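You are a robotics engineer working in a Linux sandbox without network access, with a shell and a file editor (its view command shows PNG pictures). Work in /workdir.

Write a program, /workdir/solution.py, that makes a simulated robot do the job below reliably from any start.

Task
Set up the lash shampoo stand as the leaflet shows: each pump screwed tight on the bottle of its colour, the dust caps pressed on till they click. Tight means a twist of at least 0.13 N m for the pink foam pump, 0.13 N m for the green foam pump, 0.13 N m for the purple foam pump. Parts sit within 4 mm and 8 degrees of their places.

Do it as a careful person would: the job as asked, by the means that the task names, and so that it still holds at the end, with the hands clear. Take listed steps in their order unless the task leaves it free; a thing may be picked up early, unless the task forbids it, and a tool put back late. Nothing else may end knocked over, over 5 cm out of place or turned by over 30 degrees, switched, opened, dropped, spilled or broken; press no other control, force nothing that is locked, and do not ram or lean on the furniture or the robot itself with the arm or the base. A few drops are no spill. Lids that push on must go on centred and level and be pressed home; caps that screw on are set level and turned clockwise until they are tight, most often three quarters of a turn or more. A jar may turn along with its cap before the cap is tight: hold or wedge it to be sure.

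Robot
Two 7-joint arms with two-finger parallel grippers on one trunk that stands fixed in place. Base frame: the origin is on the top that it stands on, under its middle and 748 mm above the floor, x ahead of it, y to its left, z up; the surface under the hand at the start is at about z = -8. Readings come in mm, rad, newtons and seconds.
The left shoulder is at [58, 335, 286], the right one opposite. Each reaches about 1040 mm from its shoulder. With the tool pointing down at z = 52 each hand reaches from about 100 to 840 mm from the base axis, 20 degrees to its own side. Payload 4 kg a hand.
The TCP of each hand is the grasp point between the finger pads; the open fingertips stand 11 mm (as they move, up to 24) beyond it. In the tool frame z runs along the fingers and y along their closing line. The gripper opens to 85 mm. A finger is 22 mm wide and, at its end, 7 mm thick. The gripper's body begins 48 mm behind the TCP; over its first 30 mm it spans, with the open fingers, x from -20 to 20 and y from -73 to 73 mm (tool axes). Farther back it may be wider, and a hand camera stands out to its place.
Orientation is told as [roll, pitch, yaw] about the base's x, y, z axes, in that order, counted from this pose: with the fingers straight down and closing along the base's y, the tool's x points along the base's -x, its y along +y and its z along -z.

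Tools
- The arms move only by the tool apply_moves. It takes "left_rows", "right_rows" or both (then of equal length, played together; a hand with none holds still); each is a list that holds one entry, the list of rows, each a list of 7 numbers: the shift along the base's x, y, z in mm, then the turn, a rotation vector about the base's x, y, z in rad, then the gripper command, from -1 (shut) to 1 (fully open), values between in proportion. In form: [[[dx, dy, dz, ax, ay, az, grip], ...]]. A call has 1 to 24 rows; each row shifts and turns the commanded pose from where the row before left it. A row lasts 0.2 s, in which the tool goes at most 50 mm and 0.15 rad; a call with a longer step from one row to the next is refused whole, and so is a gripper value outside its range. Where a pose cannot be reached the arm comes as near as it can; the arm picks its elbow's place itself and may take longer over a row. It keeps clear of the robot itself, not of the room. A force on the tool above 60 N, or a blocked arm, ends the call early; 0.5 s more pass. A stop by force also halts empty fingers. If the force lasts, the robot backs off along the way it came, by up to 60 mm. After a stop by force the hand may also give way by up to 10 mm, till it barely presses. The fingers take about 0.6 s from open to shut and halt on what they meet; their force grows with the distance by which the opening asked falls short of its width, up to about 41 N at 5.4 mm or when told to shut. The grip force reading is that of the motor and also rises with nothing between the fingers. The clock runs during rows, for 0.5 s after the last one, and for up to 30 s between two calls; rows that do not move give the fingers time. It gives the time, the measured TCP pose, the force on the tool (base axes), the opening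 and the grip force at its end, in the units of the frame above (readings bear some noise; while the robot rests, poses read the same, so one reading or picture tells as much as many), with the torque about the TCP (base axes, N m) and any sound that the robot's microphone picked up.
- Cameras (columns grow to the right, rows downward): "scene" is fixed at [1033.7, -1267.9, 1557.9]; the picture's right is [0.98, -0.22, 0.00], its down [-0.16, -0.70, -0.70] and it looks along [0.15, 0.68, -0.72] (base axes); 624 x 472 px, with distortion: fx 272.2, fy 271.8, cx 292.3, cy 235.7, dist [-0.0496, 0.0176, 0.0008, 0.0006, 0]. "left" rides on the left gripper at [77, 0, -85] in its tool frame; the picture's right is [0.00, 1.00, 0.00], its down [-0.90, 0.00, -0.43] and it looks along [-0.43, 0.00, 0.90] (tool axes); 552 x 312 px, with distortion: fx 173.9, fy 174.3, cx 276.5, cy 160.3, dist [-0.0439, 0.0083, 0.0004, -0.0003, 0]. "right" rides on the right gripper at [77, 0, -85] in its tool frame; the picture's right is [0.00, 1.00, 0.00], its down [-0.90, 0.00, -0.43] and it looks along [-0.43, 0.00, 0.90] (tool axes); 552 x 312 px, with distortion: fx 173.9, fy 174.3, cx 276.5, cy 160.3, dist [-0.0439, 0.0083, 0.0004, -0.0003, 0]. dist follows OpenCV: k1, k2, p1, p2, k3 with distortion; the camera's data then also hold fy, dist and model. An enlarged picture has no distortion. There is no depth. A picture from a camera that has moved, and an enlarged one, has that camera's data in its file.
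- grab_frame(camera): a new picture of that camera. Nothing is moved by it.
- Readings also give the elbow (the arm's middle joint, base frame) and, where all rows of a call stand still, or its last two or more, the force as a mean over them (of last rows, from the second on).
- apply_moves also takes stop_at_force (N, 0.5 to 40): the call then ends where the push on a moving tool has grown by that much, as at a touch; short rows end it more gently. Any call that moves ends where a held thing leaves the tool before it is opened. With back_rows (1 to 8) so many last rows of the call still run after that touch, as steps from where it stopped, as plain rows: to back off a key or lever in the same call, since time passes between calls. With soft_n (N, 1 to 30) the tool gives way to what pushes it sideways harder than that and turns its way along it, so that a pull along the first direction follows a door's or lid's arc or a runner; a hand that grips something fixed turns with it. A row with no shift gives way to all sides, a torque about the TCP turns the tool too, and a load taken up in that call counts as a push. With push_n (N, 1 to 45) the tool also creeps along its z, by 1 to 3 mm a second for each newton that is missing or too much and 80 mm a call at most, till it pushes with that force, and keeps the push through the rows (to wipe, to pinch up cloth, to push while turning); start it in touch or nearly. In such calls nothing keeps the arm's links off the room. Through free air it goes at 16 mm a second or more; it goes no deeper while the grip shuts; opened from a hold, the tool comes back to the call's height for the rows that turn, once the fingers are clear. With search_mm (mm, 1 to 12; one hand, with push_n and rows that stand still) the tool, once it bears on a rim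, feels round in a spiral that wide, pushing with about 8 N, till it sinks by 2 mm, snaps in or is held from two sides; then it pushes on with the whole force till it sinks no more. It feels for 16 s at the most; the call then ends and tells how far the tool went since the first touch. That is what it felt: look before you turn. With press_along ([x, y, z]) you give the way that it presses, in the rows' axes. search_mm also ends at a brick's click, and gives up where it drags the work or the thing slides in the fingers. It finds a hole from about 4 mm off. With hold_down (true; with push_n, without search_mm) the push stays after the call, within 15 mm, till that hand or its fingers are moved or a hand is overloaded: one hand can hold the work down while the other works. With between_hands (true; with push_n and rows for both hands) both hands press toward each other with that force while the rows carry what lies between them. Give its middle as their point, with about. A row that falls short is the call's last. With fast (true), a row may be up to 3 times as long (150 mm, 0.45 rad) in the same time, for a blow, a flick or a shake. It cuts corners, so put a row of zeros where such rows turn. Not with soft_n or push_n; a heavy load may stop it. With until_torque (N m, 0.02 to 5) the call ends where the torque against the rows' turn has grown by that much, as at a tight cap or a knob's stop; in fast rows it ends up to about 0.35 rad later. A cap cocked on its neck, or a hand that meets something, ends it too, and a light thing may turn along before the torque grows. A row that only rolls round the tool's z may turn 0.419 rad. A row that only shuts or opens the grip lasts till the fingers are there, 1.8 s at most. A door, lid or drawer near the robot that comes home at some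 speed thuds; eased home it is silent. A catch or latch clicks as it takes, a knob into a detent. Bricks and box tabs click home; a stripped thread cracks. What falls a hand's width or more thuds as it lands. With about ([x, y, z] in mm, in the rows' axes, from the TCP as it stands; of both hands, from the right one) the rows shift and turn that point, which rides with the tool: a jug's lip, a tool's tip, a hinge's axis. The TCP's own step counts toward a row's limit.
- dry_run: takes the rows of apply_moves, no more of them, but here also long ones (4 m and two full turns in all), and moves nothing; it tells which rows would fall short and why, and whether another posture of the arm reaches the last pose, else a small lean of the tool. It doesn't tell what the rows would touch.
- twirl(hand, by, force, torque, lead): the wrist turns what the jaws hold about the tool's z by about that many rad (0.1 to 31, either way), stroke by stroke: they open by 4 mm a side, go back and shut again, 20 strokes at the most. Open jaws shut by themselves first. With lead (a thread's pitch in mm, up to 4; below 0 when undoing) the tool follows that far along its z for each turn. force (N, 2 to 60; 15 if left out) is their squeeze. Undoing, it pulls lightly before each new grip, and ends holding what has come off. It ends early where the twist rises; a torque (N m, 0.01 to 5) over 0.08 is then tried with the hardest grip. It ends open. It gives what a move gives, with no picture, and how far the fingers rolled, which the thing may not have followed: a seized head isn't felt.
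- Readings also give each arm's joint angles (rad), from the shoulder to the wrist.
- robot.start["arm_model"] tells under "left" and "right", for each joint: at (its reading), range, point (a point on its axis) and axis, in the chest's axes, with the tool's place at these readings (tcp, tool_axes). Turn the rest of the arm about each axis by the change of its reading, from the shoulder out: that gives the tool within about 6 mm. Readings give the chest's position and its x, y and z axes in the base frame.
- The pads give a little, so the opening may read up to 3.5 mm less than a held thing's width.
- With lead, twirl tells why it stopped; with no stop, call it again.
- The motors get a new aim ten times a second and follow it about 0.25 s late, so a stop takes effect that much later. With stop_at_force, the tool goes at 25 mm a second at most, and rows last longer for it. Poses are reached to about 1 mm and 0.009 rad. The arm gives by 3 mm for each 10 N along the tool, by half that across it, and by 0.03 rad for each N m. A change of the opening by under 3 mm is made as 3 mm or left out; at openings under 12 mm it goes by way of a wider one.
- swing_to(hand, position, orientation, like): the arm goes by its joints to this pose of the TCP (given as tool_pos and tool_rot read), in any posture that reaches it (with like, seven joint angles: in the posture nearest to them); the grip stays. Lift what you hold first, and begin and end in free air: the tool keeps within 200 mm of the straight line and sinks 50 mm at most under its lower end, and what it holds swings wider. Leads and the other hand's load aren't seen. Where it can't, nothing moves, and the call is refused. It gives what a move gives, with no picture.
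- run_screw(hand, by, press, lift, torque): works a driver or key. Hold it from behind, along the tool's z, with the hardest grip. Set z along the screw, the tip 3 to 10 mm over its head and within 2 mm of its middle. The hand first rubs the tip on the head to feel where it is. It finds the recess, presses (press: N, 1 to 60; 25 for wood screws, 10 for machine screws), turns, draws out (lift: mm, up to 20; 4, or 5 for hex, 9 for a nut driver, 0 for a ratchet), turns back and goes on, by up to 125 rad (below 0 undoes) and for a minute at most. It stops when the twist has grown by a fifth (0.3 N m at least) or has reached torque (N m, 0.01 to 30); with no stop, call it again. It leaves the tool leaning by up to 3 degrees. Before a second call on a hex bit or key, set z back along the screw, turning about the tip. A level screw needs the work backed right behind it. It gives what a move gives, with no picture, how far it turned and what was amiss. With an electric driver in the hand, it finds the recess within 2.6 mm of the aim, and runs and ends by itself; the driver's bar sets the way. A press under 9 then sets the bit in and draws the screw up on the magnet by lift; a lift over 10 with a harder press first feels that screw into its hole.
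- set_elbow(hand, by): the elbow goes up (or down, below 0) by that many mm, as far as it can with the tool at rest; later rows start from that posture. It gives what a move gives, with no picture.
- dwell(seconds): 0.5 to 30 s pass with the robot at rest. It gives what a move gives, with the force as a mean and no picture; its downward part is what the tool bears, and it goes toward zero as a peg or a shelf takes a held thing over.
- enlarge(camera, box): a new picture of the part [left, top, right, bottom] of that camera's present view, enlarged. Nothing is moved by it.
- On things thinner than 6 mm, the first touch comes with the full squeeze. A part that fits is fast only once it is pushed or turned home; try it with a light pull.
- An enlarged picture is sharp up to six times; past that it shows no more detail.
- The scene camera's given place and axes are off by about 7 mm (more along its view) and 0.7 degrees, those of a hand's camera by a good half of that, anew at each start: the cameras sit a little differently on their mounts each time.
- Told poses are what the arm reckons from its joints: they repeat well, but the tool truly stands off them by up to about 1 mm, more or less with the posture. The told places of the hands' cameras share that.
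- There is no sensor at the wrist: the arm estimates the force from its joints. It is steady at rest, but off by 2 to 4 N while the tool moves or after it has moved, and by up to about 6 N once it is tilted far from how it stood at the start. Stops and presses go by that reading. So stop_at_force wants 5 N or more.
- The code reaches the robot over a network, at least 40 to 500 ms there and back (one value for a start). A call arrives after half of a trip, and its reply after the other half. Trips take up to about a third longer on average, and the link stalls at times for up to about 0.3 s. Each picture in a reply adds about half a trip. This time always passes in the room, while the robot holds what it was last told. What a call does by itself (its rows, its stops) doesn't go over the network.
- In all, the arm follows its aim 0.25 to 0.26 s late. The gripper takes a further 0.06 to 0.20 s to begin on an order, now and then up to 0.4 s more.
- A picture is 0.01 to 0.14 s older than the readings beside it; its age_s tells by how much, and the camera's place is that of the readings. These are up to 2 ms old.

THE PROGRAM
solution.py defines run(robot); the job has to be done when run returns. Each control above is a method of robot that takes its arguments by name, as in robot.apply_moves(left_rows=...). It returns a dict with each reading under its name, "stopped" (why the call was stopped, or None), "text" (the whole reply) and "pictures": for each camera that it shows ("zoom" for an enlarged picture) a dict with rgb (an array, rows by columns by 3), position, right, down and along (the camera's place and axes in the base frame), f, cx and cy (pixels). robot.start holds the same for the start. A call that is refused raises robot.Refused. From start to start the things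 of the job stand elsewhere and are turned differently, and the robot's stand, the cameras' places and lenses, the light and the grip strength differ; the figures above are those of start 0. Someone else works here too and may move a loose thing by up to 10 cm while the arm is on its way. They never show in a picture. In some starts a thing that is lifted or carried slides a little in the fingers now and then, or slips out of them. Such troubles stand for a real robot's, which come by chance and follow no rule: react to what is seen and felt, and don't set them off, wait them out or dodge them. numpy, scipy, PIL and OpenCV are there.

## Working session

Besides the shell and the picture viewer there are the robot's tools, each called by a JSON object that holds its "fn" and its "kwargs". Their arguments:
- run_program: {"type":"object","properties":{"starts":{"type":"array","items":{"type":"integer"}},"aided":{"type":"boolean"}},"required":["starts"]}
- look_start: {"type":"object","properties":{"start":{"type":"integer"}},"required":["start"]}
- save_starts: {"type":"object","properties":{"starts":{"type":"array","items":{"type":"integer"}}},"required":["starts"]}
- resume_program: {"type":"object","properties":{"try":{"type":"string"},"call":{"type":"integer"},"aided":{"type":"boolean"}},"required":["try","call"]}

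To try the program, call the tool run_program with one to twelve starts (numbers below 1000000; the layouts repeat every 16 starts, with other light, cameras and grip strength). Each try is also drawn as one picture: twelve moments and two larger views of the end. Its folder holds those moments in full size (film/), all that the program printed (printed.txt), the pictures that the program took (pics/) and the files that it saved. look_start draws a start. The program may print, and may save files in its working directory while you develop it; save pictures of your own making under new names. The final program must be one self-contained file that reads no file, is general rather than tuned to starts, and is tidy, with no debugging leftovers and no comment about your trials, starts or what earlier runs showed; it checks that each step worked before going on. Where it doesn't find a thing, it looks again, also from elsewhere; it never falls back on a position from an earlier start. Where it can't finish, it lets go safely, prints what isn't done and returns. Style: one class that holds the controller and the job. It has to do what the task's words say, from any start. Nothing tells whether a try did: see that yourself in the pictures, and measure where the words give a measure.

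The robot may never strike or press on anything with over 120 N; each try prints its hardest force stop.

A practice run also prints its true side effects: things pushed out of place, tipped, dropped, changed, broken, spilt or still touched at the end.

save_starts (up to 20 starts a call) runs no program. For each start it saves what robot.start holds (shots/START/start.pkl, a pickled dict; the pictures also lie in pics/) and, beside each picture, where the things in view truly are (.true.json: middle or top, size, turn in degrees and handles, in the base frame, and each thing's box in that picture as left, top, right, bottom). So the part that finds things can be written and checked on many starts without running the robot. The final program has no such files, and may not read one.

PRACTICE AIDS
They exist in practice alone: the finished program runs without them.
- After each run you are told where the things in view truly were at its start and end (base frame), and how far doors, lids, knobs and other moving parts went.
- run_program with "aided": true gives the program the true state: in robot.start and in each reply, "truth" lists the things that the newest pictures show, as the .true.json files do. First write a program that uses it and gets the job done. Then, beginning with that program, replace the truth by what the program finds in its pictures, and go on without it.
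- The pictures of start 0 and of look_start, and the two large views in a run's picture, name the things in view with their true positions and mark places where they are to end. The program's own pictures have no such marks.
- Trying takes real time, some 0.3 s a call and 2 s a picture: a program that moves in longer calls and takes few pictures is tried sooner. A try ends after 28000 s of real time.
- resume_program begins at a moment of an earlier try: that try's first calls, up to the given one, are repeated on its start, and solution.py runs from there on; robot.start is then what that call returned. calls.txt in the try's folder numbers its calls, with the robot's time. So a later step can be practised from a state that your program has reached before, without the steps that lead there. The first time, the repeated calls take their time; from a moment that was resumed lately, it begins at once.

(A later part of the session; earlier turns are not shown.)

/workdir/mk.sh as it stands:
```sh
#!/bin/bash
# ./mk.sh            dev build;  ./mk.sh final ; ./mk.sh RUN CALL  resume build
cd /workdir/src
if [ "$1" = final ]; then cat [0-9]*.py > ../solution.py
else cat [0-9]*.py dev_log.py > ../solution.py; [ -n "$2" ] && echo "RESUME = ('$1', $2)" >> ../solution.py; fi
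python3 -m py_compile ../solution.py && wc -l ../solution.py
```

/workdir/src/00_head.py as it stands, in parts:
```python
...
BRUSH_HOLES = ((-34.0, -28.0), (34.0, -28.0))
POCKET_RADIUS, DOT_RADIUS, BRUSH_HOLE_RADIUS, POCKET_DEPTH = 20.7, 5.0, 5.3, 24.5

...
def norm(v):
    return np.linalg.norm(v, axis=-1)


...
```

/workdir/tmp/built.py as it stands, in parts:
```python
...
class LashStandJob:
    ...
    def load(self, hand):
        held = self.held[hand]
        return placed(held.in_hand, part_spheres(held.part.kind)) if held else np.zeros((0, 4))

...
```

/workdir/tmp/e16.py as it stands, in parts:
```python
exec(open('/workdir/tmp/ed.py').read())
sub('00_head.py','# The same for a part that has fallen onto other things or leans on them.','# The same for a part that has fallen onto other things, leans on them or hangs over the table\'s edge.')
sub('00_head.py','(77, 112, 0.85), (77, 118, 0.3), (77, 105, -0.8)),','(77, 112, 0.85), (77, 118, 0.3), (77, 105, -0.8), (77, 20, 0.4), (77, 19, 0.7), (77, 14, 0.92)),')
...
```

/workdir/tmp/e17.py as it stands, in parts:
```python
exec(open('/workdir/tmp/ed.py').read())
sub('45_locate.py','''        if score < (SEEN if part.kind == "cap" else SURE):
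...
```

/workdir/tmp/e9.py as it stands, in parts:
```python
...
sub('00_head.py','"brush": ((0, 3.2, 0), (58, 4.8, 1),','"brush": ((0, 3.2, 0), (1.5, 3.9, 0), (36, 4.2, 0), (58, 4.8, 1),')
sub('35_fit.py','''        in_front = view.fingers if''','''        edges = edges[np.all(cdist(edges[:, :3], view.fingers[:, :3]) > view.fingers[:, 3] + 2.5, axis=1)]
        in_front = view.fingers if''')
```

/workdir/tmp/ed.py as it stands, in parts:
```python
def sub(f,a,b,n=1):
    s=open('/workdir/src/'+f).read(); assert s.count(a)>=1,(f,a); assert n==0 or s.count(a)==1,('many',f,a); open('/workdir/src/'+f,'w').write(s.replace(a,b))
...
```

```bash
cd /workdir; ls shots | tr '\n' ' '; python3 - <<'EOF'
import json,glob,numpy as np
for s in list(range(1000,1016))+[1020,1036,1068]:
    T={}
    for f in glob.glob(f'/workdir/shots/{s}/pics/*.true.json'):
        J=json.load(open(f)); J=J if isinstance(J,list) else J.get('things',J)
        for t in J:
            if 'centre' in t: T[t['name'],tuple(t['centre'])]=t
    tray=[t for t in T.values() if t['name']=='pump tray']
    print(s,s%16,[(t['centre'],t['tilt'],round(np.linalg.norm(np.subtract(t['centre'],tray[0]['centre'])[:2])) if tray else None) for t in T.values() if 'foam pump' in t['name']])
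EOF
grep -n -A22 "== install green pump" runs/047_start156/log.txt | cut -c1-170
```

```text
0 1 10 1000 1001 1002 1003 1004 1005 1006 1007 1008 1009 1010 1011 1012 1013 1014 1015 1020 1036 1068 11 13 15 16 17 2 20 23 28 3 30 31 4 44 46 5 6 7 8 9 1000 8 [([614.0, 285.0, 16.0], 90, 77), ([657.0, 251.0, 16.0], 90, 26), ([781.0, 145.0, 23.0], 106, 143)]
1001 9 [([722.0, 323.0, 18.0], 90, 83), ([649.0, 217.0, 18.0], 90, 46), ([531.0, 233.0, 18.0], 90, 148)]
1002 10 [([716.0, 333.0, 30.0], 106, 168), ([687.0, 134.0, 23.0], 90, 41), ([777.0, 228.0, 21.0], 85, 89)]
1003 11 [([695.0, 371.0, 17.0], 90, 167), ([609.0, 108.0, 11.0], 90, 132), ([686.0, 193.0, 17.0], 90, 18)]
1004 12 [([687.0, 276.0, 19.0], 90, 151), ([940.0, 342.0, 13.0], 90, 283), ([743.0, 319.0, 13.0], 90, 182)]
1005 13 [([691.0, 209.0, 23.0], 90, 9), ([568.0, 311.0, 23.0], 106, 151), ([833.0, 413.0, 24.0], 106, 245)]
1006 14 [([611.0, 263.0, 16.0], 90, 102), ([655.0, 345.0, 24.0], 106, 142), ([800.0, 394.0, 9.0], 88, 210)]
1007 15 [([474.0, 532.0, 15.0], 90, 139), ([609.0, 519.0, 15.0], 90, 16), ([511.0, 388.0, 22.0], 106, 152)]
1008 0 [([781.0, 372.0, 17.0], 106, 219), ([524.0, 417.0, 10.0], 90, 278), ([641.0, 204.0, 16.0], 90, 39)]
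1009 1 [([778.0, 308.0, 20.0], 106, 137), ([697.0, 244.0, 27.0], 106, 45), ([607.0, 112.0, 26.0], 106, 124)]
1010 2 [([700.0, 354.0, 12.0], 90, 262), ([605.0, 181.0, 18.0], 90, 139), ([619.0, 32.0, 18.0], 90, 111)]
1011 3 [([736.0, 315.0, 10.0], 90, 136), ([642.0, 166.0, 16.0], 90, 40), ([510.0, 211.0, 16.0], 90, 154)]
1012 4 [([537.0, 360.0, 22.0], 90, 63), ([557.0, 437.0, 22.0], 90, 17), ([445.0, 322.0, 31.0], 110, 149)]
1013 5 [([601.0, 374.0, 22.0], 90, 47), ([621.0, 444.0, 22.0], 90, 26), ([487.0, 473.0, 22.0], 90, 136)]
1014 6 [([433.0, 99.0, 17.0], 106, 262), ([526.0, 208.0, 21.0], 93, 157), ([740.0, -10.0, 10.0], 90, 204)]
1015 7 [([431.0, 703.0, 21.0], 90, 152), ([531.0, 626.0, 21.0], 90, 30), ([531.0, 389.0, 22.0], 106, 237)]
1020 12 [([687.0, 276.0, 19.0], 90, 151), ([934.0, 342.0, 13.0], 90, 279), ([742.0, 319.0, 13.0], 90, 182)]
1036 12 [([687.0, 276.0, 19.0], 90, 151), ([919.0, 331.0, 13.0], 90, 261), ([743.0, 319.0, 13.0], 90, 182)]
1068 12 [([687.0, 275.0, 19.0], 90, 150), ([967.0, 282.0, 20.0], 106, 265), ([742.0, 319.0, 13.0], 90, 182)]
144:[631 940s cpu94] == install green pump
145-[631 940s cpu94] locate green pump
146-[640 957s cpu94]  recognise green pump 4.0 [638, 640] True 0.40 col 1.00 std 1.00 [940.7 370.6   9.9] moved [-1.  -0.2  2.2] err [ 0.1 -0.   1. ] tilt 46/46 yaw 166.0
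147-[640 957s cpu94] grasp left st77 sl25 side1 d16 c8.6 [-28.5 -24.1  87.4]
148-[644 964s cpu94] confirm 0.39 moved [-0.1 -0.1 -0.2] err [-0.1 -0.1  0.8] tilt 46/46 yaw 166.0
149-[650 970s cpu94] jaws 27.0 36.4 60.4
150-[652 972s cpu94] hold slid 1.4 scores 0.26 0.28 w 36.4 err [0.6 0.5 1.2] tilt 47/46 yaw 167.0
151-[652 972s cpu94] carry left
152-[670 999s cpu98]  hold slid 1.9 scores 0.27 0.27 w 36.4 err [0.8 0.2 0.2] tilt 1/1 yaw -170.0
153-[671 999s cpu98]  stand moved 0.5 score 0.34 err [ 1.  -0.7 -0.3] tilt 0/0 yaw 103.0
154-[671 999s cpu98] insert left
155-[675 1007s cpu98]     ! ['stopped in row 12 (left hand): F'] [507.4, -33.7, 111.8] [0.6, 1.0, 2.8]
156-[676 1008s cpu98]     ! ['stopped in row 2 (left hand): F'] [507.5, -33.3, 111.7] [-0.3, 0.5, 3.3]
157-[676 1008s cpu98] let_go left
158-[679 1012s cpu98] locate green pump
159-[684 1018s cpu99]  recognise green pump 4.0 [682, 684] True 0.43 col 1.00 std 1.00 [507.5 -39.7  88.6] moved [-0.3  0.1  0.7] err [ 0.5 -0.7  0.1] tilt 0/0 yaw -170.0
160-[684 1018s cpu99]  recognise cap 2.0 [682, 684] True 0.44 col 1.25 std 1.00 [718.1   3.5  20.5] moved [-0.  -0.6 -0.3] err [ 1.1 -0.5 -0.9] tilt 0/0 yaw 127.0
161-[684 1018s cpu99] screw green pump
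162-[692 1038s cpu101]  confirm 0.36 moved [0.7 0.2 1.5] err [ 1.  -0.1  0.2] tilt 0/0 yaw -170.0
163-[698 1044s cpu101]  jaws 30.0 38.3 73.6
164-[701 1051s cpu101]  team right 13 c4.0 {'hand': 'left', 'station': 55.0, 'width': 40.0, 'opening': 49.0, 'slant': np.float64(1.4311699866353502), 'side': 1, 'depth': 
165-[709 1063s cpu101]  stroke right 2.09/2.09 [508.6 -39.5 127.6] w 29.5 [-1.3, -3.8, 15.2] Mz 0.15
166-[718 1076s cpu101]  stroke right 2.09/2.09 [508.3 -39.5 126.8] w 28.8 [-0.9, -3.5, 13.7] Mz 0.05
```

```bash
cd /workdir; ./mk.sh final; rm -rf tmp/src_047; cp -r src tmp/src_047; cp solution.py tmp/solution_048.py; python3 - <<'EOF'
import ast,re,collections
s=open('/workdir/solution.py').read(); t=ast.parse(s)
words=collections.Counter(re.findall(r'\w+',s))
for n in ast.walk(t):
    if isinstance(n,(ast.FunctionDef,ast.ClassDef)) and words[n.name]<2: print('unused',n.name)
for n in t.body:
    if isinstance(n,ast.Assign):
        for x in ast.walk(n.targets[0]):
            if isinstance(x,ast.Name) and words[x.id]<2: print('unused',x.id)
    if isinstance(n,(ast.Import,ast.ImportFrom)):
        for a in n.names:
            if words[a.asname or a.name]<2: print('unused import',a.name)
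print([n.name for n in t.body if isinstance(n,ast.ClassDef)], max(map(len,s.split('\n'))))
EOF
grep -n -i -E "print\(|open\(|truth|pickle|trial|debug|start [0-9]|TODO" solution.py
```

```text
2038 ../solution.py
unused __init__
unused POCKET_DEPTH
['Trouble', 'LashStandJob'] 143
1088:                trials = self.random.multivariate_normal(mean, spread, 60 * len(freedom))
1089:                columns = 40 + trials @ slopes.T
1092:                best = trials[np.argsort(0.004 * scores.max() * norm(moved + trials) ** 2 - scores)[:8 * len(freedom)]]
1995:            print(f"Setback: {trouble}.")
2034:        print(f"Not done: {', '.join(undone)}." if undone else "The stand is set up.")
```

{"fn": "run_program", "kwargs": {"starts": [163,164,165,166,167,168,169,170,171,172,173,174]}}

```text
start 163: the simulator could not run this start; take another

start 164: the simulator could not run this start; take another

start 165: the simulator could not run this start; take another

start 166: the simulator could not run this start; take another

start 167: the simulator could not run this start; take another

start 168: the simulator could not run this start; take another

start 169: the simulator could not run this start; take another

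start 170: the simulator could not run this start; take another

start 171: the simulator could not run this start; take another

start 172: the simulator could not run this start; take another

start 173: the simulator could not run this start; take another

start 174: the simulator could not run this start; take another
```

```bash
cd /workdir; df -h /workdir /tmp; du -sh runs tmp shots; free -m; ls -la runs | tail -16; ls runs/048* 2>/dev/null | head -30; ps aux --sort=-%mem | head -6 | cut -c1-160
python3 - <<'EOF'
exec(open('/workdir/tmp/ed.py').read())
sub('00_head.py','POCKET_RADIUS, DOT_RADIUS, BRUSH_HOLE_RADIUS, POCKET_DEPTH = 20.7, 5.0, 5.3, 24.5','POCKET_RADIUS, DOT_RADIUS, BRUSH_HOLE_RADIUS = 20.7, 5.0, 5.3')
sub('35_fit.py','trials','draws',0)
EOF
./mk.sh final; cp solution.py tmp/solution_048.py
```

```text
Filesystem      Size  Used Avail Use% Mounted on
/dev/vda        252G   12G   70G  14% /
/dev/vda        252G   12G   70G  14% /
9.6G	runs
233M	tmp
119M	shots
               total        used        free      shared  buff/cache   available
Mem:            3984         394        3387          13         489        3590
Swap:              0           0           0
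drwxr-xr-x   4 agent agent 4096 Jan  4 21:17 046_start159
drwxr-xr-x   4 agent agent 4096 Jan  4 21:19 046_start160
drwxr-xr-x   4 agent agent 4096 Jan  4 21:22 046_start161
drwxr-xr-x   4 agent agent 4096 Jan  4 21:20 046_start162
drwxr-xr-x   4 agent agent 4096 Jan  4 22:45 047_start156
drwxr-xr-x   4 agent agent 4096 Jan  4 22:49 049_start163
drwxr-xr-x   4 agent agent 4096 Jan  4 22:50 049_start164
drwxr-xr-x   4 agent agent 4096 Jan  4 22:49 049_start165
drwxr-xr-x   4 agent agent 4096 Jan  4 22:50 049_start166
drwxr-xr-x   4 agent agent 4096 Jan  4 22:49 049_start167
drwxr-xr-x   4 agent agent 4096 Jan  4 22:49 049_start168
drwxr-xr-x   4 agent agent 4096 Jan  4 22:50 049_start169
drwxr-xr-x   4 agent agent 4096 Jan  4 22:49 049_start170
drwxr-xr-x   4 agent agent 4096 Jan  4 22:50 049_start171
drwxr-xr-x   4 agent agent 4096 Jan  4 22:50 049_start173
drwxr-xr-x   4 agent agent 4096 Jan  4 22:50 049_start174
USER       PID %CPU %MEM    VSZ   RSS TTY      STAT START   TIME COMMAND
root         1  0.7  0.3  67680 14804 ?        S<Ll 07:06   7:34 /process_api --firecracker-init --addr 0.0.0.0:2024 --max-ws-buffer-size 32768 --block-local-co
agent     1445  0.0  0.1   7112  4236 ?        R    23:04   0:00 ps aux --sort=-%mem
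agent      952  0.0  0.0   6184  3676 ?        Ss   07:07   0:00 bash /dev/fd/3
agent     1434  0.0  0.0   6184  3416 ?        S    23:04   0:00 bash /dev/fd/3
2038 ../solution.py
```

```bash
cd /workdir; ls -la runs/049_start163 runs/049_start171; ls runs/049_start163/pics | wc -l; ls -la --time-style=full-iso runs/049_start163/pics | tail -2; cat runs/049_start16[34]/printed.txt runs/049_start16[34]/calls.txt 2>&1 | tail -5
```

```text
runs/049_start163:
total 164
drwxr-xr-x   4 agent agent   4096 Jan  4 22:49 .
drwxr-xr-x 171 agent agent   4096 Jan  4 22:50 ..
drwxr-xr-x   2 agent agent  20480 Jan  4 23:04 .link
drwxr-xr-x   2 agent agent  12288 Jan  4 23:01 pics
-rw-r--r--   1 agent agent      0 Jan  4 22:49 printed.txt
-rw-r--r--   1 agent agent 120231 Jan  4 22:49 solution.py

runs/049_start171:
total 176
drwxr-xr-x   4 agent agent   4096 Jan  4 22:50 .
drwxr-xr-x 171 agent agent   4096 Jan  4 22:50 ..
drwxr-xr-x   2 agent agent  32768 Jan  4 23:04 .link
drwxr-xr-x   2 agent agent  12288 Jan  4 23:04 pics
-rw-r--r--   1 agent agent      0 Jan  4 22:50 printed.txt
-rw-r--r--   1 agent agent 120231 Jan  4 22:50 solution.py
220
-rw-r--r-- 1 agent agent    196 1970-01-01 00:00:00.000000000 +0000 353_zoom.json
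-rw-r--r-- 1 agent agent 230835 1970-01-01 00:00:00.000000000 +0000 353_zoom.png
cat: 'runs/049_start16[34]/calls.txt': No such file or directory
```

{"fn": "run_program", "kwargs": {"starts": [175,176,177,178,179,180,181,182,183,184]}}

```text
start 175: the program ran to its end; ended at 1656 s after 1087 calls; force stops 0; side effects: none; picture: runs/050_start175/film.png
truly, at the start (base frame, mm): foamer stand middle [652.0, 202.0, 7.0], turned 132.0 degrees; pink foamer bottle middle [554.0, -63.0, 44.0], turned 8.0 degrees; green foamer bottle middle [806.0, -116.0, 44.0], turned -40.0 degrees; purple foamer bottle middle [763.0, -25.0, 44.0], turned -26.0 degrees; cleansing brush middle [637.0, -170.0, 46.0], turned 104.0 degrees; cleansing brush middle [618.0, -92.0, 46.0], turned 104.0 degrees; pink foam pump middle [472.0, 535.0, 15.0], turned -40.0 degrees; clear dust cap middle [651.0, 408.0, 14.0], turned 137.0 degrees; green foam pump middle [606.0, 521.0, 15.0], turned -43.0 degrees; clear dust cap middle [726.0, 450.0, 14.0], turned 17.0 degrees; purple foam pump middle [514.0, 387.0, 22.0], turned 55.0 degrees; clear dust cap middle [669.0, 577.0, 14.0], turned 91.0 degrees; pump tray middle [610.0, 503.0, 32.0], turned 91.0 degrees; lash shampoo stand leaflet middle [338.0, 170.0, 124.0], turned 88.0 degrees; rose blush compact lid middle [512.0, 939.0, 126.0], turned to -0.0 degrees (shut 0.0, open 105.0); rose blush compact middle [513.0, 940.0, 117.0], turned 91.0 degrees
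truly, at the end (base frame, mm): foamer stand middle [652.0, 203.0, 7.0], turned 132.0 degrees; pink foamer bottle middle [689.0, 144.0, 46.0], turned 37.0 degrees; green foamer bottle middle [644.0, 194.0, 46.0], turned -70.0 degrees; purple foamer bottle middle [599.0, 245.0, 46.0], turned -8.0 degrees; cleansing brush middle [651.0, 247.0, 48.0], turned 84.0 degrees; cleansing brush middle [696.0, 196.0, 48.0], turned -14.0 degrees; pink foam pump middle [689.0, 144.0, 68.0], turned 25.0 degrees; clear dust cap middle [689.0, 144.0, 114.0], turned 34.0 degrees; green foam pump middle [644.0, 194.0, 68.0], turned 17.0 degrees; clear dust cap middle [599.0, 245.0, 114.0], turned -23.0 degrees; purple foam pump middle [599.0, 245.0, 68.0], turned 87.0 degrees; clear dust cap middle [644.0, 194.0, 114.0], turned 31.0 degrees; pink staff t-shirt middle [75.0, 554.0, 40.0], its own corners (two of the hem, then the upper outer ends) [[168.0, 571.0, -1.0], [66.0, 534.0, -3.0], [143.0, 690.0, 8.0], [150.0, 501.0, -3.0]], the middle of its top edge [-38.0, 576.0, 1.0], 12% lying open; linen tub middle [65.0, 576.0, 33.0], turned 95.0 degrees; pump tray middle [610.0, 503.0, 32.0], turned 91.0 degrees
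truly, parts that move: rose blush compact lid turns from 0 (shut) to 105 (open) degrees: -0 at the start, -0 to -0 on the way, -0 at the end; blonde brow powder case lid turns from 0 (shut) to 105 (open) degrees: -0 at the start, -0 to -0 on the way, -0 at the end; nude eye palette lid turns from 0 (shut) to 105 (open) degrees: 98.4 at the start, 98.4 to 98.4 on the way, 98.4 at the end
The stand is set up.

start 176: the program ran to its end; ended at 1788 s after 1062 calls; force stops 0; side effects: none; picture: runs/050_start176/film.png
truly, at the start (base frame, mm): foamer stand middle [460.0, -53.0, 8.0], turned -64.0 degrees; pink foamer bottle middle [366.0, -166.0, 45.0], turned 146.0 degrees; green foamer bottle middle [418.0, -305.0, 45.0], turned 46.0 degrees; purple foamer bottle middle [239.0, -175.0, 45.0], turned -148.0 degrees; cleansing brush middle [252.0, -246.0, 47.0], turned 49.0 degrees; cleansing brush middle [305.0, -186.0, 47.0], turned 49.0 degrees; pink foam pump middle [853.0, 352.0, 17.0], turned -56.0 degrees; clear dust cap middle [645.0, 1.0, 9.0], turned 4.0 degrees; green foam pump middle [472.0, 376.0, 17.0], turned -105.0 degrees; clear dust cap middle [742.0, 120.0, 15.0], turned 68.0 degrees; purple foam pump middle [641.0, 204.0, 16.0], turned -23.0 degrees; clear dust cap middle [781.0, 159.0, 15.0], turned 126.0 degrees; bottle tray middle [324.0, -255.0, 7.0], turned 49.0 degrees; lash shampoo stand leaflet middle [253.0, 150.0, 124.0], turned 43.0 degrees; pump tray middle [673.0, 182.0, 33.0], turned 48.0 degrees
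truly, at the end (base frame, mm): foamer stand middle [461.0, -53.0, 8.0], turned -64.0 degrees; pink foamer bottle middle [443.0, 13.0, 47.0], turned 94.0 degrees; green foamer bottle middle [473.0, -48.0, 47.0], turned 117.0 degrees; purple foamer bottle middle [504.0, -109.0, 47.0], turned -142.0 degrees; cleansing brush middle [421.0, -35.0, 49.0], turned -101.0 degrees; cleansing brush middle [451.0, -95.0, 49.0], turned 145.0 degrees; pink foam pump middle [443.0, 13.0, 69.0], turned 171.0 degrees; clear dust cap middle [443.0, 13.0, 115.0], turned -35.0 degrees; green foam pump middle [473.0, -48.0, 69.0], turned 26.0 degrees; clear dust cap middle [473.0, -48.0, 115.0], turned 14.0 degrees; purple foam pump middle [504.0, -109.0, 69.0], turned 20.0 degrees; clear dust cap middle [504.0, -109.0, 115.0], turned 62.0 degrees; pink staff t-shirt middle [344.0, 597.0, 40.0], its own corners (two of the hem, then the upper outer ends) [[420.0, 541.0, 0.0], [324.0, 590.0, -2.0], [490.0, 640.0, 8.0], [356.0, 507.0, -2.0]], the middle of its top edge [283.0, 695.0, 1.0], 12% lying open; linen tub middle [353.0, 620.0, 34.0], turned 48.0 degrees
truly, parts that move: blonde brow powder case lid turns from 0 (shut) to 105 (open) degrees: -0 at the start, -0 to -0 on the way, -0 at the end; rose blush compact lid turns from 0 (shut) to 105 (open) degrees: -0 at the start, -0 to -0 on the way, -0 at the end; nude eye palette lid turns from 0 (shut) to 105 (open) degrees: 105 at the start, 105 to 105 on the way, 105 at the end
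The stand is set up.

start 177: the program ran to its end; ended at 1784 s after 1166 calls; force stops 0; side effects: none; picture: runs/050_start177/film.png
truly, at the start (base frame, mm): foamer stand middle [489.0, -35.0, 11.0], turned 59.0 degrees; pink foamer bottle middle [155.0, -199.0, 48.0], turned 99.0 degrees; green foamer bottle middle [265.0, -316.0, 48.0], turned 75.0 degrees; purple foamer bottle middle [377.0, -270.0, 48.0], turned 168.0 degrees; cleansing brush middle [282.0, -134.0, 50.0], turned 41.0 degrees; pink foam pump middle [780.0, 303.0, 20.0], turned 47.0 degrees; clear dust cap middle [675.0, 140.0, 18.0], turned -31.0 degrees; green foam pump middle [661.0, 258.0, 27.0], turned -84.0 degrees; clear dust cap middle [720.0, 98.0, 18.0], turned 145.0 degrees; purple foam pump middle [608.0, 112.0, 26.0], turned 0.0 degrees; clear dust cap middle [816.0, 165.0, 18.0], turned -150.0 degrees; lash shampoo stand leaflet middle [233.0, 162.0, 128.0], turned 41.0 degrees; bottle tray middle [291.0, -206.0, 10.0], turned 41.0 degrees; pump tray middle [695.0, 199.0, 36.0], turned 43.0 degrees
truly, at the end (base frame, mm): foamer stand middle [490.0, -35.0, 11.0], turned 59.0 degrees; pink foamer bottle middle [445.0, -89.0, 50.0], turned 106.0 degrees; green foamer bottle middle [480.0, -31.0, 50.0], turned 69.0 degrees; purple foamer bottle middle [514.0, 29.0, 50.0], turned -136.0 degrees; cleansing brush middle [532.0, -21.0, 52.0], turned -35.0 degrees; cleansing brush middle [497.0, -78.0, 52.0], turned 35.0 degrees; pink foam pump middle [445.0, -89.0, 72.0], turned -123.0 degrees; clear dust cap middle [445.0, -89.0, 118.0], turned -41.0 degrees; green foam pump middle [480.0, -31.0, 72.0], turned -125.0 degrees; clear dust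 cap middle [480.0, -31.0, 118.0], turned 90.0 degrees; purple foam pump middle [514.0, 29.0, 72.0], turned -77.0 degrees; clear dust cap middle [514.0, 29.0, 118.0], turned 155.0 degrees; pink staff t-shirt middle [403.0, 641.0, 44.0], its own corners (two of the hem, then the upper outer ends) [[474.0, 579.0, 3.0], [382.0, 636.0, 1.0], [552.0, 672.0, 12.0], [408.0, 550.0, 1.0]], the middle of its top edge [351.0, 743.0, 5.0], 12% lying open; linen tub middle [414.0, 662.0, 37.0], turned 43.0 degrees
truly, parts that move: blonde brow powder case lid turns from 0 (shut) to 105 (open) degrees: -0 at the start, -0 to -0 on the way, -0 at the end; rose blush compact lid turns from 0 (shut) to 105 (open) degrees: -0 at the start, -0 to -0 on the way, -0 at the end; nude eye palette lid turns from 0 (shut) to 105 (open) degrees: 105 at the start, 105 to 105 on the way, 105 at the end
The stand is set up.

start 178: the program ran to its end; ended at 1855 s after 1042 calls; force stops 0; side effects: none; picture: runs/050_start178/film.png
truly, at the start (base frame, mm): foamer stand middle [495.0, -71.0, 10.0], turned -39.0 degrees; pink foamer bottle middle [345.0, -245.0, 47.0], turned -162.0 degrees; green foamer bottle middle [206.0, -334.0, 47.0], turned 145.0 degrees; purple foamer bottle middle [428.0, -294.0, 47.0], turned 52.0 degrees; cleansing brush middle [283.0, -234.0, 49.0], turned 45.0 degrees; pink foam pump middle [715.0, 287.0, 19.0], turned 49.0 degrees; clear dust cap middle [702.0, -31.0, 17.0], turned -81.0 degrees; green foam pump middle [605.0, 181.0, 18.0], turned -37.0 degrees; clear dust cap middle [754.0, 49.0, 17.0], turned 45.0 degrees; purple foam pump middle [619.0, 32.0, 18.0], turned 44.0 degrees; clear dust cap middle [833.0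, 55.0, 17.0], turned 142.0 degrees; lash shampoo stand leaflet middle [298.0, 104.0, 126.0], turned 45.0 degrees; bottle tray middle [297.0, -305.0, 9.0], turned 45.0 degrees; pump tray middle [712.0, 92.0, 35.0], turned 45.0 degrees
truly, at the end (base frame, mm): foamer stand middle [495.0, -73.0, 10.0], turned -39.0 degrees; pink foamer bottle middle [452.0, -20.0, 49.0], turned -173.0 degrees; green foamer bottle middle [503.0, -64.0, 49.0], turned 138.0 degrees; purple foamer bottle middle [557.0, -107.0, 49.0], turned 70.0 degrees; cleansing brush middle [505.0, -116.0, 51.0], turned -130.0 degrees; cleansing brush middle [451.0, -74.0, 51.0], turned -151.0 degrees; pink foam pump middle [452.0, -20.0, 71.0], turned 54.0 degrees; clear dust cap middle [452.0, -20.0, 117.0], turned -31.0 degrees; green foam pump middle [503.0, -64.0, 71.0], turned 40.0 degrees; clear dust cap middle [503.0, -64.0, 117.0], turned -10.0 degrees; purple foam pump middle [557.0, -107.0, 71.0], turned 117.0 degrees; clear dust cap middle [557.0, -107.0, 117.0], turned 88.0 degrees; pink staff t-shirt middle [422.0, 557.0, 42.0], its own corners (two of the hem, then the upper outer ends) [[492.0, 495.0, 2.0], [401.0, 552.0, 0.0], [571.0, 588.0, 10.0], [426.0, 466.0, 0.0]], the middle of its top edge [369.0, 659.0, 3.0], 12% lying open; linen tub middle [433.0, 579.0, 36.0], turned 43.0 degrees; bottle tray middle [297.0, -305.0, 9.0], turned 45.0 degrees
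truly, parts that move: blonde brow powder case lid turns from 0 (shut) to 105 (open) degrees: -0 at the start, -0 to -0 on the way, -0 at the end; rose blush compact lid turns from 0 (shut) to 105 (open) degrees: 17.2 at the start, 17.2 to 17.2 on the way, 17.2 at the end; nude eye palette lid turns from 0 (shut) to 105 (open) degrees: 99.3 at the start, 99.3 to 99.3 on the way, 99.3 at the end
Setback: the green bottle slipped out of the fingers.
The stand is set up.

start 179: the program ran to its end; ended at 1643 s after 1099 calls; force stops 0; side effects: none; picture: runs/050_start179/film.png
truly, at the start (base frame, mm): foamer stand middle [446.0, 0.0, 7.0], turned -107.0 degrees; pink foamer bottle middle [197.0, -209.0, 45.0], turned 83.0 degrees; green foamer bottle middle [367.0, -289.0, 45.0], turned 144.0 degrees; purple foamer bottle middle [330.0, -402.0, 45.0], turned -145.0 degrees; cleansing brush middle [236.0, -250.0, 46.0], turned 45.0 degrees; cleansing brush middle [292.0, -193.0, 46.0], turned 45.0 degrees; pink foam pump middle [736.0, 315.0, 10.0], turned 79.0 degrees; clear dust cap middle [683.0, 63.0, 14.0], turned -33.0 degrees; green foam pump middle [642.0, 166.0, 16.0], turned -111.0 degrees; clear dust cap middle [743.0, 162.0, 14.0], turned -13.0 degrees; purple foam pump middle [510.0, 211.0, 16.0], turned 7.0 degrees; clear dust cap middle [756.0, 220.0, 14.0], turned 52.0 degrees; pink staff t-shirt middle [337.0, 592.0, 40.0], its own corners (two of the hem, then the upper outer ends) [[415.0, 539.0, 0.0], [316.0, 584.0, -2.0], [480.0, 641.0, 8.0], [353.0, 502.0, -3.0]], the middle of its top edge [271.0, 687.0, 1.0], 12% lying open; bottle tray middle [306.0, -264.0, 6.0], turned 45.0 degrees; linen tub middle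 [344.0, 615.0, 34.0], turned 51.0 degrees; lash shampoo stand leaflet middle [281.0, 132.0, 124.0], turned 52.0 degrees
truly, at the end (base frame, mm): foamer stand middle [446.0, 1.0, 7.0], turned -107.0 degrees; pink foamer bottle middle [478.0, 61.0, 47.0], turned 79.0 degrees; green foamer bottle middle [457.0, -3.0, 47.0], turned 143.0 degrees; purple foamer bottle middle [438.0, -68.0, 47.0], turned -56.0 degrees; cleansing brush middle [409.0, -23.0, 48.0], turned -180.0 degrees; cleansing brush middle [432.0, 42.0, 49.0], turned 173.0 degrees; pink foam pump middle [478.0, 61.0, 69.0], turned -92.0 degrees; clear dust cap middle [457.0, -3.0, 114.0], turned -87.0 degrees; green foam pump middle [457.0, -3.0, 69.0], turned 9.0 degrees; clear dust cap middle [478.0, 61.0, 114.0], turned -84.0 degrees; purple foam pump middle [438.0, -68.0, 69.0], turned -31.0 degrees; clear dust cap middle [438.0, -68.0, 114.0], turned 32.0 degrees; pink staff t-shirt middle [337.0, 592.0, 40.0], its own corners (two of the hem, then the upper outer ends) [[415.0, 539.0, 0.0], [316.0, 584.0, -2.0], [480.0, 641.0, 8.0], [353.0, 502.0, -3.0]], the middle of its top edge [271.0, 687.0, 1.0], 12% lying open; linen tub middle [344.0, 615.0, 34.0], turned 51.0 degrees; bottle tray middle [306.0, -264.0, 6.0], turned 45.0 degrees
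truly, parts that move: blonde brow powder case lid turns from 0 (shut) to 105 (open) degrees: -0 at the start, -0 to -0 on the way, -0 at the end; rose blush compact lid turns from 0 (shut) to 105 (open) degrees: -0 at the start, -0 to -0 on the way, -0 at the end; nude eye palette lid turns from 0 (shut) to 105 (open) degrees: 100.9 at the start, 100.9 to 100.9 on the way, 100.9 at the end
The stand is set up.

start 180: the program ran to its end; ended at 1862 s after 1041 calls; force stops 0; side effects: none; picture: runs/050_start180/film.png
truly, at the start (base frame, mm): foamer stand middle [514.0, 90.0, 14.0], turned -112.0 degrees; pink foamer bottle middle [531.0, -129.0, 51.0], turned 40.0 degrees; green foamer bottle middle [473.0, -237.0, 51.0], turned 85.0 degrees; purple foamer bottle middle [530.0, -298.0, 51.0], turned -151.0 degrees; cleansing brush middle [433.0, -226.0, 53.0], turned 82.0 degrees; cleansing brush middle [445.0, -147.0, 53.0], turned 82.0 degrees; pink foam pump middle [537.0, 360.0, 22.0], turned 45.0 degrees; clear dust cap middle [649.0, 330.0, 21.0], turned 59.0 degrees; green foam pump middle [557.0, 437.0, 22.0], turned 69.0 degrees; clear dust cap middle [661.0, 403.0, 21.0], turned -93.0 degrees; purple foam pump middle [445.0, 322.0, 30.0], turned 80.0 degrees; clear dust cap middle [664.0, 475.0, 21.0], turned -88.0 degrees; pump tray middle [557.0, 420.0, 39.0], turned 84.0 degrees; bottle tray middle [499.0, -195.0, 13.0], turned 82.0 degrees; lash shampoo stand leaflet middle [252.0, 198.0, 130.0], turned 84.0 degrees
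truly, at the end (base frame, mm): foamer stand middle [515.0, 89.0, 14.0], turned -111.0 degrees; pink foamer bottle middle [552.0, 147.0, 53.0], turned 87.0 degrees; green foamer bottle middle [527.0, 83.0, 53.0], turned 141.0 degrees; purple foamer bottle middle [502.0, 22.0, 53.0], turned -163.0 degrees; cleansing brush middle [477.0, 68.0, 55.0], turned -84.0 degrees; cleansing brush middle [502.0, 131.0, 55.0], turned -123.0 degrees; pink foam pump middle [552.0, 147.0, 75.0], turned -59.0 degrees; clear dust cap middle [502.0, 22.0, 121.0], turned -1.0 degrees; green foam pump middle [527.0, 83.0, 75.0], turned 36.0 degrees; clear dust cap middle [527.0, 83.0, 121.0], turned -156.0 degrees; purple foam pump middle [502.0, 22.0, 75.0], turned 69.0 degrees; clear dust cap middle [552.0, 147.0, 121.0], turned -126.0 degrees; pink staff t-shirt middle [47.0, 564.0, 46.0], its own corners (two of the hem, then the upper outer ends) [[141.0, 563.0, 6.0], [35.0, 546.0, 4.0], [140.0, 684.0, 14.0], [110.0, 498.0, 4.0]], the middle of its top edge [-60.0, 607.0, 7.0], 12% lying open; pump tray middle [557.0, 420.0, 39.0], turned 84.0 degrees; blonde brow powder case lid middle [412.0, 872.0, 130.0], turned to -0.0 degrees (shut 0.0, open 105.0); lash shampoo stand leaflet middle [252.0, 198.0, 130.0], turned 84.0 degrees
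truly, parts that move: blonde brow powder case lid turns from 0 (shut) to 105 (open) degrees: -0 at the start, -0 to -0 on the way, -0 at the end; rose blush compact lid turns from 0 (shut) to 105 (open) degrees: -0 at the start, -0 to -0 on the way, -0 at the end; nude eye palette lid turns from 0 (shut) to 105 (open) degrees: 95.3 at the start, 95.3 to 95.3 on the way, 95.3 at the end
The stand is set up.

start 181: the program ran to its end; ended at 2028 s after 1237 calls; force stops 0; side effects: none; picture: runs/050_start181/film.png
truly, at the start (base frame, mm): foamer stand middle [592.0, 127.0, 14.0], turned -92.0 degrees; pink foamer bottle middle [561.0, -91.0, 51.0], turned 90.0 degrees; green foamer bottle middle [638.0, -258.0, 51.0], turned -104.0 degrees; purple foamer bottle middle [553.0, -270.0, 51.0], turned -80.0 degrees; cleansing brush middle [489.0, -204.0, 53.0], turned 83.0 degrees; cleansing brush middle [499.0, -124.0, 53.0], turned 83.0 degrees; pink foam pump middle [601.0, 374.0, 22.0], turned 85.0 degrees; clear dust cap middle [652.0, 335.0, 21.0], turned 75.0 degrees; green foam pump middle [621.0, 444.0, 22.0], turned 135.0 degrees; clear dust cap middle [707.0, 344.0, 21.0], turned -110.0 degrees; purple foam pump middle [487.0, 473.0, 22.0], turned 18.0 degrees; clear dust cap middle [742.0, 457.0, 21.0], turned 113.0 degrees; pump tray middle [612.0, 420.0, 39.0], turned 75.0 degrees; bottle tray middle [553.0, -171.0, 13.0], turned 83.0 degrees; lash shampoo stand leaflet middle [289.0, 92.0, 131.0], turned 88.0 degrees
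truly, at the end (base frame, mm): foamer stand middle [591.0, 127.0, 14.0], turned -92.0 degrees; pink foamer bottle middle [606.0, 195.0, 53.0], turned 67.0 degrees; green foamer bottle middle [603.0, 126.0, 53.0], turned 12.0 degrees; purple foamer bottle middle [601.0, 59.0, 53.0], turned -39.0 degrees; cleansing brush middle [562.0, 93.0, 55.0], turned 103.0 degrees; cleansing brush middle [564.0, 161.0, 55.0], turned -151.0 degrees; pink foam pump middle [606.0, 195.0, 75.0], turned -26.0 degrees; clear dust cap middle [606.0, 195.0, 121.0], turned 55.0 degrees; green foam pump middle [603.0, 126.0, 75.0], turned 37.0 degrees; clear dust cap middle [603.0, 126.0, 121.0], turned -149.0 degrees; purple foam pump middle [601.0, 59.0, 75.0], turned 65.0 degrees; clear dust cap middle [601.0, 59.0, 121.0], turned 58.0 degrees; pink staff t-shirt middle [88.0, 550.0, 47.0], its own corners (two of the hem, then the upper outer ends) [[182.0, 548.0, 6.0], [76.0, 532.0, 4.0], [181.0, 670.0, 15.0], [151.0, 483.0, 4.0]], the middle of its top edge [-19.0, 593.0, 8.0], 12% lying open; linen tub middle [82.0, 573.0, 40.0], turned 84.0 degrees
truly, parts that move: blonde brow powder case lid turns from 0 (shut) to 105 (open) degrees: -0 at the start, -0 to -0 on the way, -0 at the end; rose blush compact lid turns from 0 (shut) to 105 (open) degrees: -0 at the start, -0 to -0 on the way, -0 at the end; nude eye palette lid turns from 0 (shut) to 105 (open) degrees: 99.1 at the start, 99.1 to 99.1 on the way, 99.1 at the end
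Setback: the left arm met something: stopped in row 3 (left hand): the arm was blocked (arm near the other arm); the commanded pose is now the measured one.
The stand is set up.

start 182: the program ran to its end; ended at 1516 s after 1038 calls; force stops 0; side effects: none; picture: runs/050_start182/film.png
truly, at the start (base frame, mm): foamer stand middle [440.0, -3.0, 7.0], turned -43.0 degrees; pink foamer bottle middle [306.0, -283.0, 45.0], turned 37.0 degrees; green foamer bottle middle [424.0, -213.0, 45.0], turned 131.0 degrees; purple foamer bottle middle [175.0, -166.0, 45.0], turned -45.0 degrees; cleansing brush middle [239.0, -153.0, 46.0], turned 41.0 degrees; cleansing brush middle [299.0, -100.0, 46.0], turned 41.0 degrees; pink foam pump middle [445.0, 85.0, 9.0], turned 25.0 degrees; clear dust cap middle [668.0, 92.0, 14.0], turned 42.0 degrees; green foam pump middle [526.0, 208.0, 21.0], turned -116.0 degrees; clear dust cap middle [722.0, 167.0, 14.0], turned 8.0 degrees; purple foam pump middle [748.0, -11.0, 10.0], turned -22.0 degrees; clear dust cap middle [793.0, 141.0, 14.0], turned -92.0 degrees; lash shampoo stand leaflet middle [292.0, 183.0, 124.0], turned 42.0 degrees; bottle tray middle [309.0, -172.0, 6.0], turned 41.0 degrees; pump tray middle [681.0, 185.0, 32.0], turned 42.0 degrees
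truly, at the end (base frame, mm): foamer stand middle [441.0, -3.0, 7.0], turned -43.0 degrees; pink foamer bottle middle [401.0, 52.0, 47.0], turned 1.0 degrees; green foamer bottle middle [451.0, 6.0, 47.0], turned 120.0 degrees; purple foamer bottle middle [500.0, -41.0, 47.0], turned 66.0 degrees; cleansing brush middle [448.0, -47.0, 48.0], turned -114.0 degrees; cleansing brush middle [398.0, 0.0, 48.0], turned -54.0 degrees; pink foam pump middle [401.0, 52.0, 69.0], turned 149.0 degrees; clear dust cap middle [401.0, 52.0, 114.0], turned 52.0 degrees; green foam pump middle [451.0, 6.0, 69.0], turned 133.0 degrees; clear dust cap middle [451.0, 6.0, 114.0], turned 8.0 degrees; purple foam pump middle [500.0, -41.0, 69.0], turned -3.0 degrees; clear dust cap middle [500.0, -41.0, 114.0], turned -127.0 degrees; pink staff t-shirt middle [378.0, 621.0, 40.0], its own corners (two of the hem, then the upper outer ends) [[449.0, 558.0, 0.0], [357.0, 615.0, -2.0], [527.0, 652.0, 8.0], [383.0, 529.0, -3.0]], the middle of its top edge [325.0, 723.0, 1.0], 12% lying open; linen tub middle [389.0, 642.0, 34.0], turned 44.0 degrees; lash shampoo stand leaflet middle [292.0, 183.0, 124.0], turned 42.0 degrees
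truly, parts that move: blonde brow powder case lid turns from 0 (shut) to 105 (open) degrees: -0 at the start, -0 to -0 on the way, -0 at the end; rose blush compact lid turns from 0 (shut) to 105 (open) degrees: -0 at the start, -0 to -0 on the way, -0 at the end; nude eye palette lid turns from 0 (shut) to 105 (open) degrees: 101.2 at the start, 101.2 to 101.2 on the way, 101.2 at the end
The stand is set up.

start 183: the program ran to its end; ended at 1576 s after 993 calls; force stops 0; side effects: none; picture: runs/050_start183/film.png
truly, at the start (base frame, mm): foamer stand middle [606.0, 344.0, 12.0], turned -165.0 degrees; pink foamer bottle middle [627.0, 55.0, 50.0], turned 38.0 degrees; green foamer bottle middle [606.0, -57.0, 50.0], turned -9.0 degrees; purple foamer bottle middle [525.0, 112.0, 50.0], turned -58.0 degrees; cleansing brush middle [574.0, 5.0, 51.0], turned 87.0 degrees; cleansing brush middle [578.0, 85.0, 51.0], turned 87.0 degrees; pink foam pump middle [442.0, 713.0, 20.0], turned 44.0 degrees; clear dust cap middle [591.0, 564.0, 19.0], turned 57.0 degrees; green foam pump middle [535.0, 627.0, 21.0], turned 13.0 degrees; clear dust cap middle [647.0, 639.0, 19.0], turned 75.0 degrees; purple foam pump middle [534.0, 388.0, 22.0], turned 116.0 degrees; clear dust cap middle [585.0, 645.0, 19.0], turned 4.0 degrees; pump tray middle [561.0, 624.0, 37.0], turned 98.0 degrees; lash shampoo stand leaflet middle [292.0, 184.0, 129.0], turned 100.0 degrees
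truly, at the end (base frame, mm): foamer stand middle [608.0, 344.0, 12.0], turned -165.0 degrees; pink foamer bottle middle [678.0, 350.0, 52.0], turned 8.0 degrees; green foamer bottle middle [610.0, 331.0, 52.0], turned 51.0 degrees; purple foamer bottle middle [545.0, 315.0, 52.0], turned -59.0 degrees; cleansing brush middle [633.0, 381.0, 53.0], turned -3.0 degrees; cleansing brush middle [568.0, 361.0, 53.0], turned 132.0 degrees; pink foam pump middle [678.0, 350.0, 74.0], turned 82.0 degrees; clear dust cap middle [545.0, 315.0, 119.0], turned 37.0 degrees; green foam pump middle [610.0, 331.0, 74.0], turned -103.0 degrees; clear dust cap middle [678.0, 350.0, 119.0], turned 25.0 degrees; purple foam pump middle [545.0, 315.0, 74.0], turned -114.0 degrees; clear dust cap middle [610.0, 331.0, 119.0], turned -15.0 degrees; pump tray middle [561.0, 625.0, 37.0], turned 98.0 degrees; lash shampoo stand leaflet middle [292.0, 184.0, 129.0], turned 100.0 degrees
truly, parts that move: rose blush compact lid turns from 0 (shut) to 105 (open) degrees: -0 at the start, -0 to -0 on the way, -0 at the end; nude eye palette lid turns from 0 (shut) to 105 (open) degrees: 99.1 at the start, 99.1 to 99.1 on the way, 99.1 at the end
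The stand is set up.

start 184: the program ran to its end; ended at 2460 s after 1597 calls; force stops 0; side effects: none; picture: runs/050_start184/film.png
truly, at the start (base frame, mm): foamer stand middle [434.0, 20.0, 8.0], turned 105.0 degrees; pink foamer bottle middle [305.0, -201.0, 45.0], turned 36.0 degrees; green foamer bottle middle [142.0, -154.0, 45.0], turned 24.0 degrees; purple foamer bottle middle [289.0, -328.0, 45.0], turned 51.0 degrees; cleansing brush middle [173.0, -201.0, 47.0], turned 51.0 degrees; cleansing brush middle [222.0, -138.0, 47.0], turned 51.0 degrees; pink foam pump middle [602.0, 298.0, 16.0], turned -47.0 degrees; clear dust cap middle [624.0, 125.0, 15.0], turned 61.0 degrees; green foam pump middle [650.0, 251.0, 16.0], turned 177.0 degrees; clear dust cap middle [622.0, 24.0, 9.0], turned 139.0 degrees; purple foam pump middle [783.0, 146.0, 23.0], turned 174.0 degrees; clear dust cap middle [736.0, 171.0, 15.0], turned -17.0 degrees; pump tray middle [663.0, 226.0, 33.0], turned 50.0 degrees; lash shampoo stand leaflet middle [261.0, 206.0, 124.0], turned 44.0 degrees; bottle tray middle [245.0, -207.0, 7.0], turned 51.0 degrees
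truly, at the end (base frame, mm): foamer stand middle [435.0, 20.0, 8.0], turned 104.0 degrees; pink foamer bottle middle [441.0, -50.0, 47.0], turned 68.0 degrees; green foamer bottle middle [425.0, 16.0, 47.0], turned 26.0 degrees; purple foamer bottle middle [408.0, 82.0, 47.0], turned 108.0 degrees; cleansing brush middle [455.0, 60.0, 49.0], turned 96.0 degrees; cleansing brush middle [470.0, -7.0, 49.0], turned 62.0 degrees; pink foam pump middle [441.0, -50.0, 69.0], turned 139.0 degrees; clear dust cap middle [408.0, 82.0, 114.0], turned 9.0 degrees; green foam pump middle [425.0, 16.0, 69.0], turned -79.0 degrees; clear dust cap middle [425.0, 16.0, 114.0], turned 109.0 degrees; purple foam pump middle [408.0, 82.0, 69.0], turned -85.0 degrees; clear dust cap middle [441.0, -50.0, 114.0], turned -35.0 degrees; pink staff t-shirt middle [324.0, 651.0, 40.0], its own corners (two of the hem, then the upper outer ends) [[398.0, 592.0, 0.0], [303.0, 645.0, -2.0], [472.0, 689.0, 8.0], [333.0, 560.0, -2.0]], the middle of its top edge [267.0, 751.0, 1.0], 12% lying open; linen tub middle [334.0, 673.0, 34.0], turned 46.0 degrees; lash shampoo stand leaflet middle [261.0, 206.0, 124.0], turned 44.0 degrees
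truly, parts that move: blonde brow powder case lid turns from 0 (shut) to 105 (open) degrees: -0 at the start, -0 to -0 on the way, -0 at the end; rose blush compact lid turns from 0 (shut) to 105 (open) degrees: 13.5 at the start, 13.5 to 13.5 on the way, 13.5 at the end; nude eye palette lid turns from 0 (shut) to 105 (open) degrees: 95.5 at the start, 95.5 to 95.5 on the way, 95.5 at the end
Setback: the cap did not click.
Setback: the cap did not click.
Setback: the cap did not click.
Setback: the cap did not click.
Setback: the cap did not click.
Setback: the cap did not click.
Setback: the cap did not click.
Setback: the cap did not click.
Setback: the cap did not click.
Setback: the cap did not click.
Setback: the cap did not click.
Setback: the cap did not click.
Setback: the cap did not click.
Setback: the cap did not click.
Setback: the cap did not click.
Setback: the cap did not click.
Setback: the cap did not click.
Setback: the cap did not click.
Setback: the cap did not click.
Setback: the cap did not click.
Setback: the cap did not click.
Setback: the cap did not click.
Setback: the cap did not click.
Setback: the cap did not click.
Setback: the cap did not click.
Not done: cap, cap, cap.
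```

```bash
cd /workdir; ls runs/050_start184; sed -n 1100,1200p runs/050_start184/calls.txt | awk '{printf "%s:%s ", $1, substr($4,1,3)}'; echo; grep -v -E "(apply_moves|enlarge|swing_to|dry_run|grab_frame)$" runs/050_start184/calls.txt | head; ls runs/050_start184/pics | tail -4; cat tmp/ends.py; ./mk.sh
```

```text
calls.txt
film
film.png
pics
printed.txt
solution.py
1100:enl 1101:swi 1102:swi 1103:enl 1104:swi 1105:swi 1106:swi 1107:swi 1108:swi 1109:swi 1110:swi 1111:dry 1112:app 1113:enl 1114:app 1115:app 1116:app 1117:app 1118:app 1119:app 1120:app 1121:enl 1122:swi 1123:swi 1124:swi 1125:swi 1126:swi 1127:swi 1128:swi 1129:swi 1130:swi 1131:swi 1132:dry 1133:enl 1134:enl 1135:app 1136:app 1137:app 1138:app 1139:app 1140:app 1141:app 1142:app 1143:swi 1144:swi 1145:app 1146:enl 1147:swi 1148:enl 1149:enl 1150:swi 1151:enl 1152:swi 1153:enl 1154:swi 1155:swi 1156:enl 1157:swi 1158:enl 1159:swi 1160:enl 1161:enl 1162:swi 1163:dry 1164:enl 1165:app 1166:app 1167:app 1168:app 1169:app 1170:app 1171:app 1172:swi 1173:app 1174:enl 1175:swi 1176:enl 1177:enl 1178:swi 1179:dry 1180:enl 1181:app 1182:app 1183:app 1184:app 1185:app 1186:app 1187:app 1188:app 1189:app 1190:swi 1191:app 1192:enl 1193:swi 1194:enl 1195:enl 1196:swi 1197:dry 1198:enl 1199:app 1200:app 
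996_zoom.json
996_zoom.png
999_zoom.json
999_zoom.png
import sys, glob
from PIL import Image, ImageDraw
runs = [r for p in sys.argv[1:] for r in sorted(glob.glob(f'runs/{p}*')) if glob.glob(r + '/pics/*.png')]
W, H = 480, 300
m = Image.new('RGB', (W * 4, H * -(-len(runs) // 4)))
for i, r in enumerate(runs):
    fs = sorted(glob.glob(r + '/pics/*zoom*.png') or glob.glob(r + '/pics/*.png'), key=lambda f: int(f.split('/')[-1].split('_')[0]))
    im = Image.open(fs[-1]).convert('RGB'); im.thumbnail((W, H)); ImageDraw.Draw(im).text((4, 4), r[5:] + ' ' + fs[-1].split('/')[-1], fill='yellow')
    m.paste(im, (i % 4 * W, i // 4 * H))
m.save('tmp/m.png')
2181 ../solution.py
```

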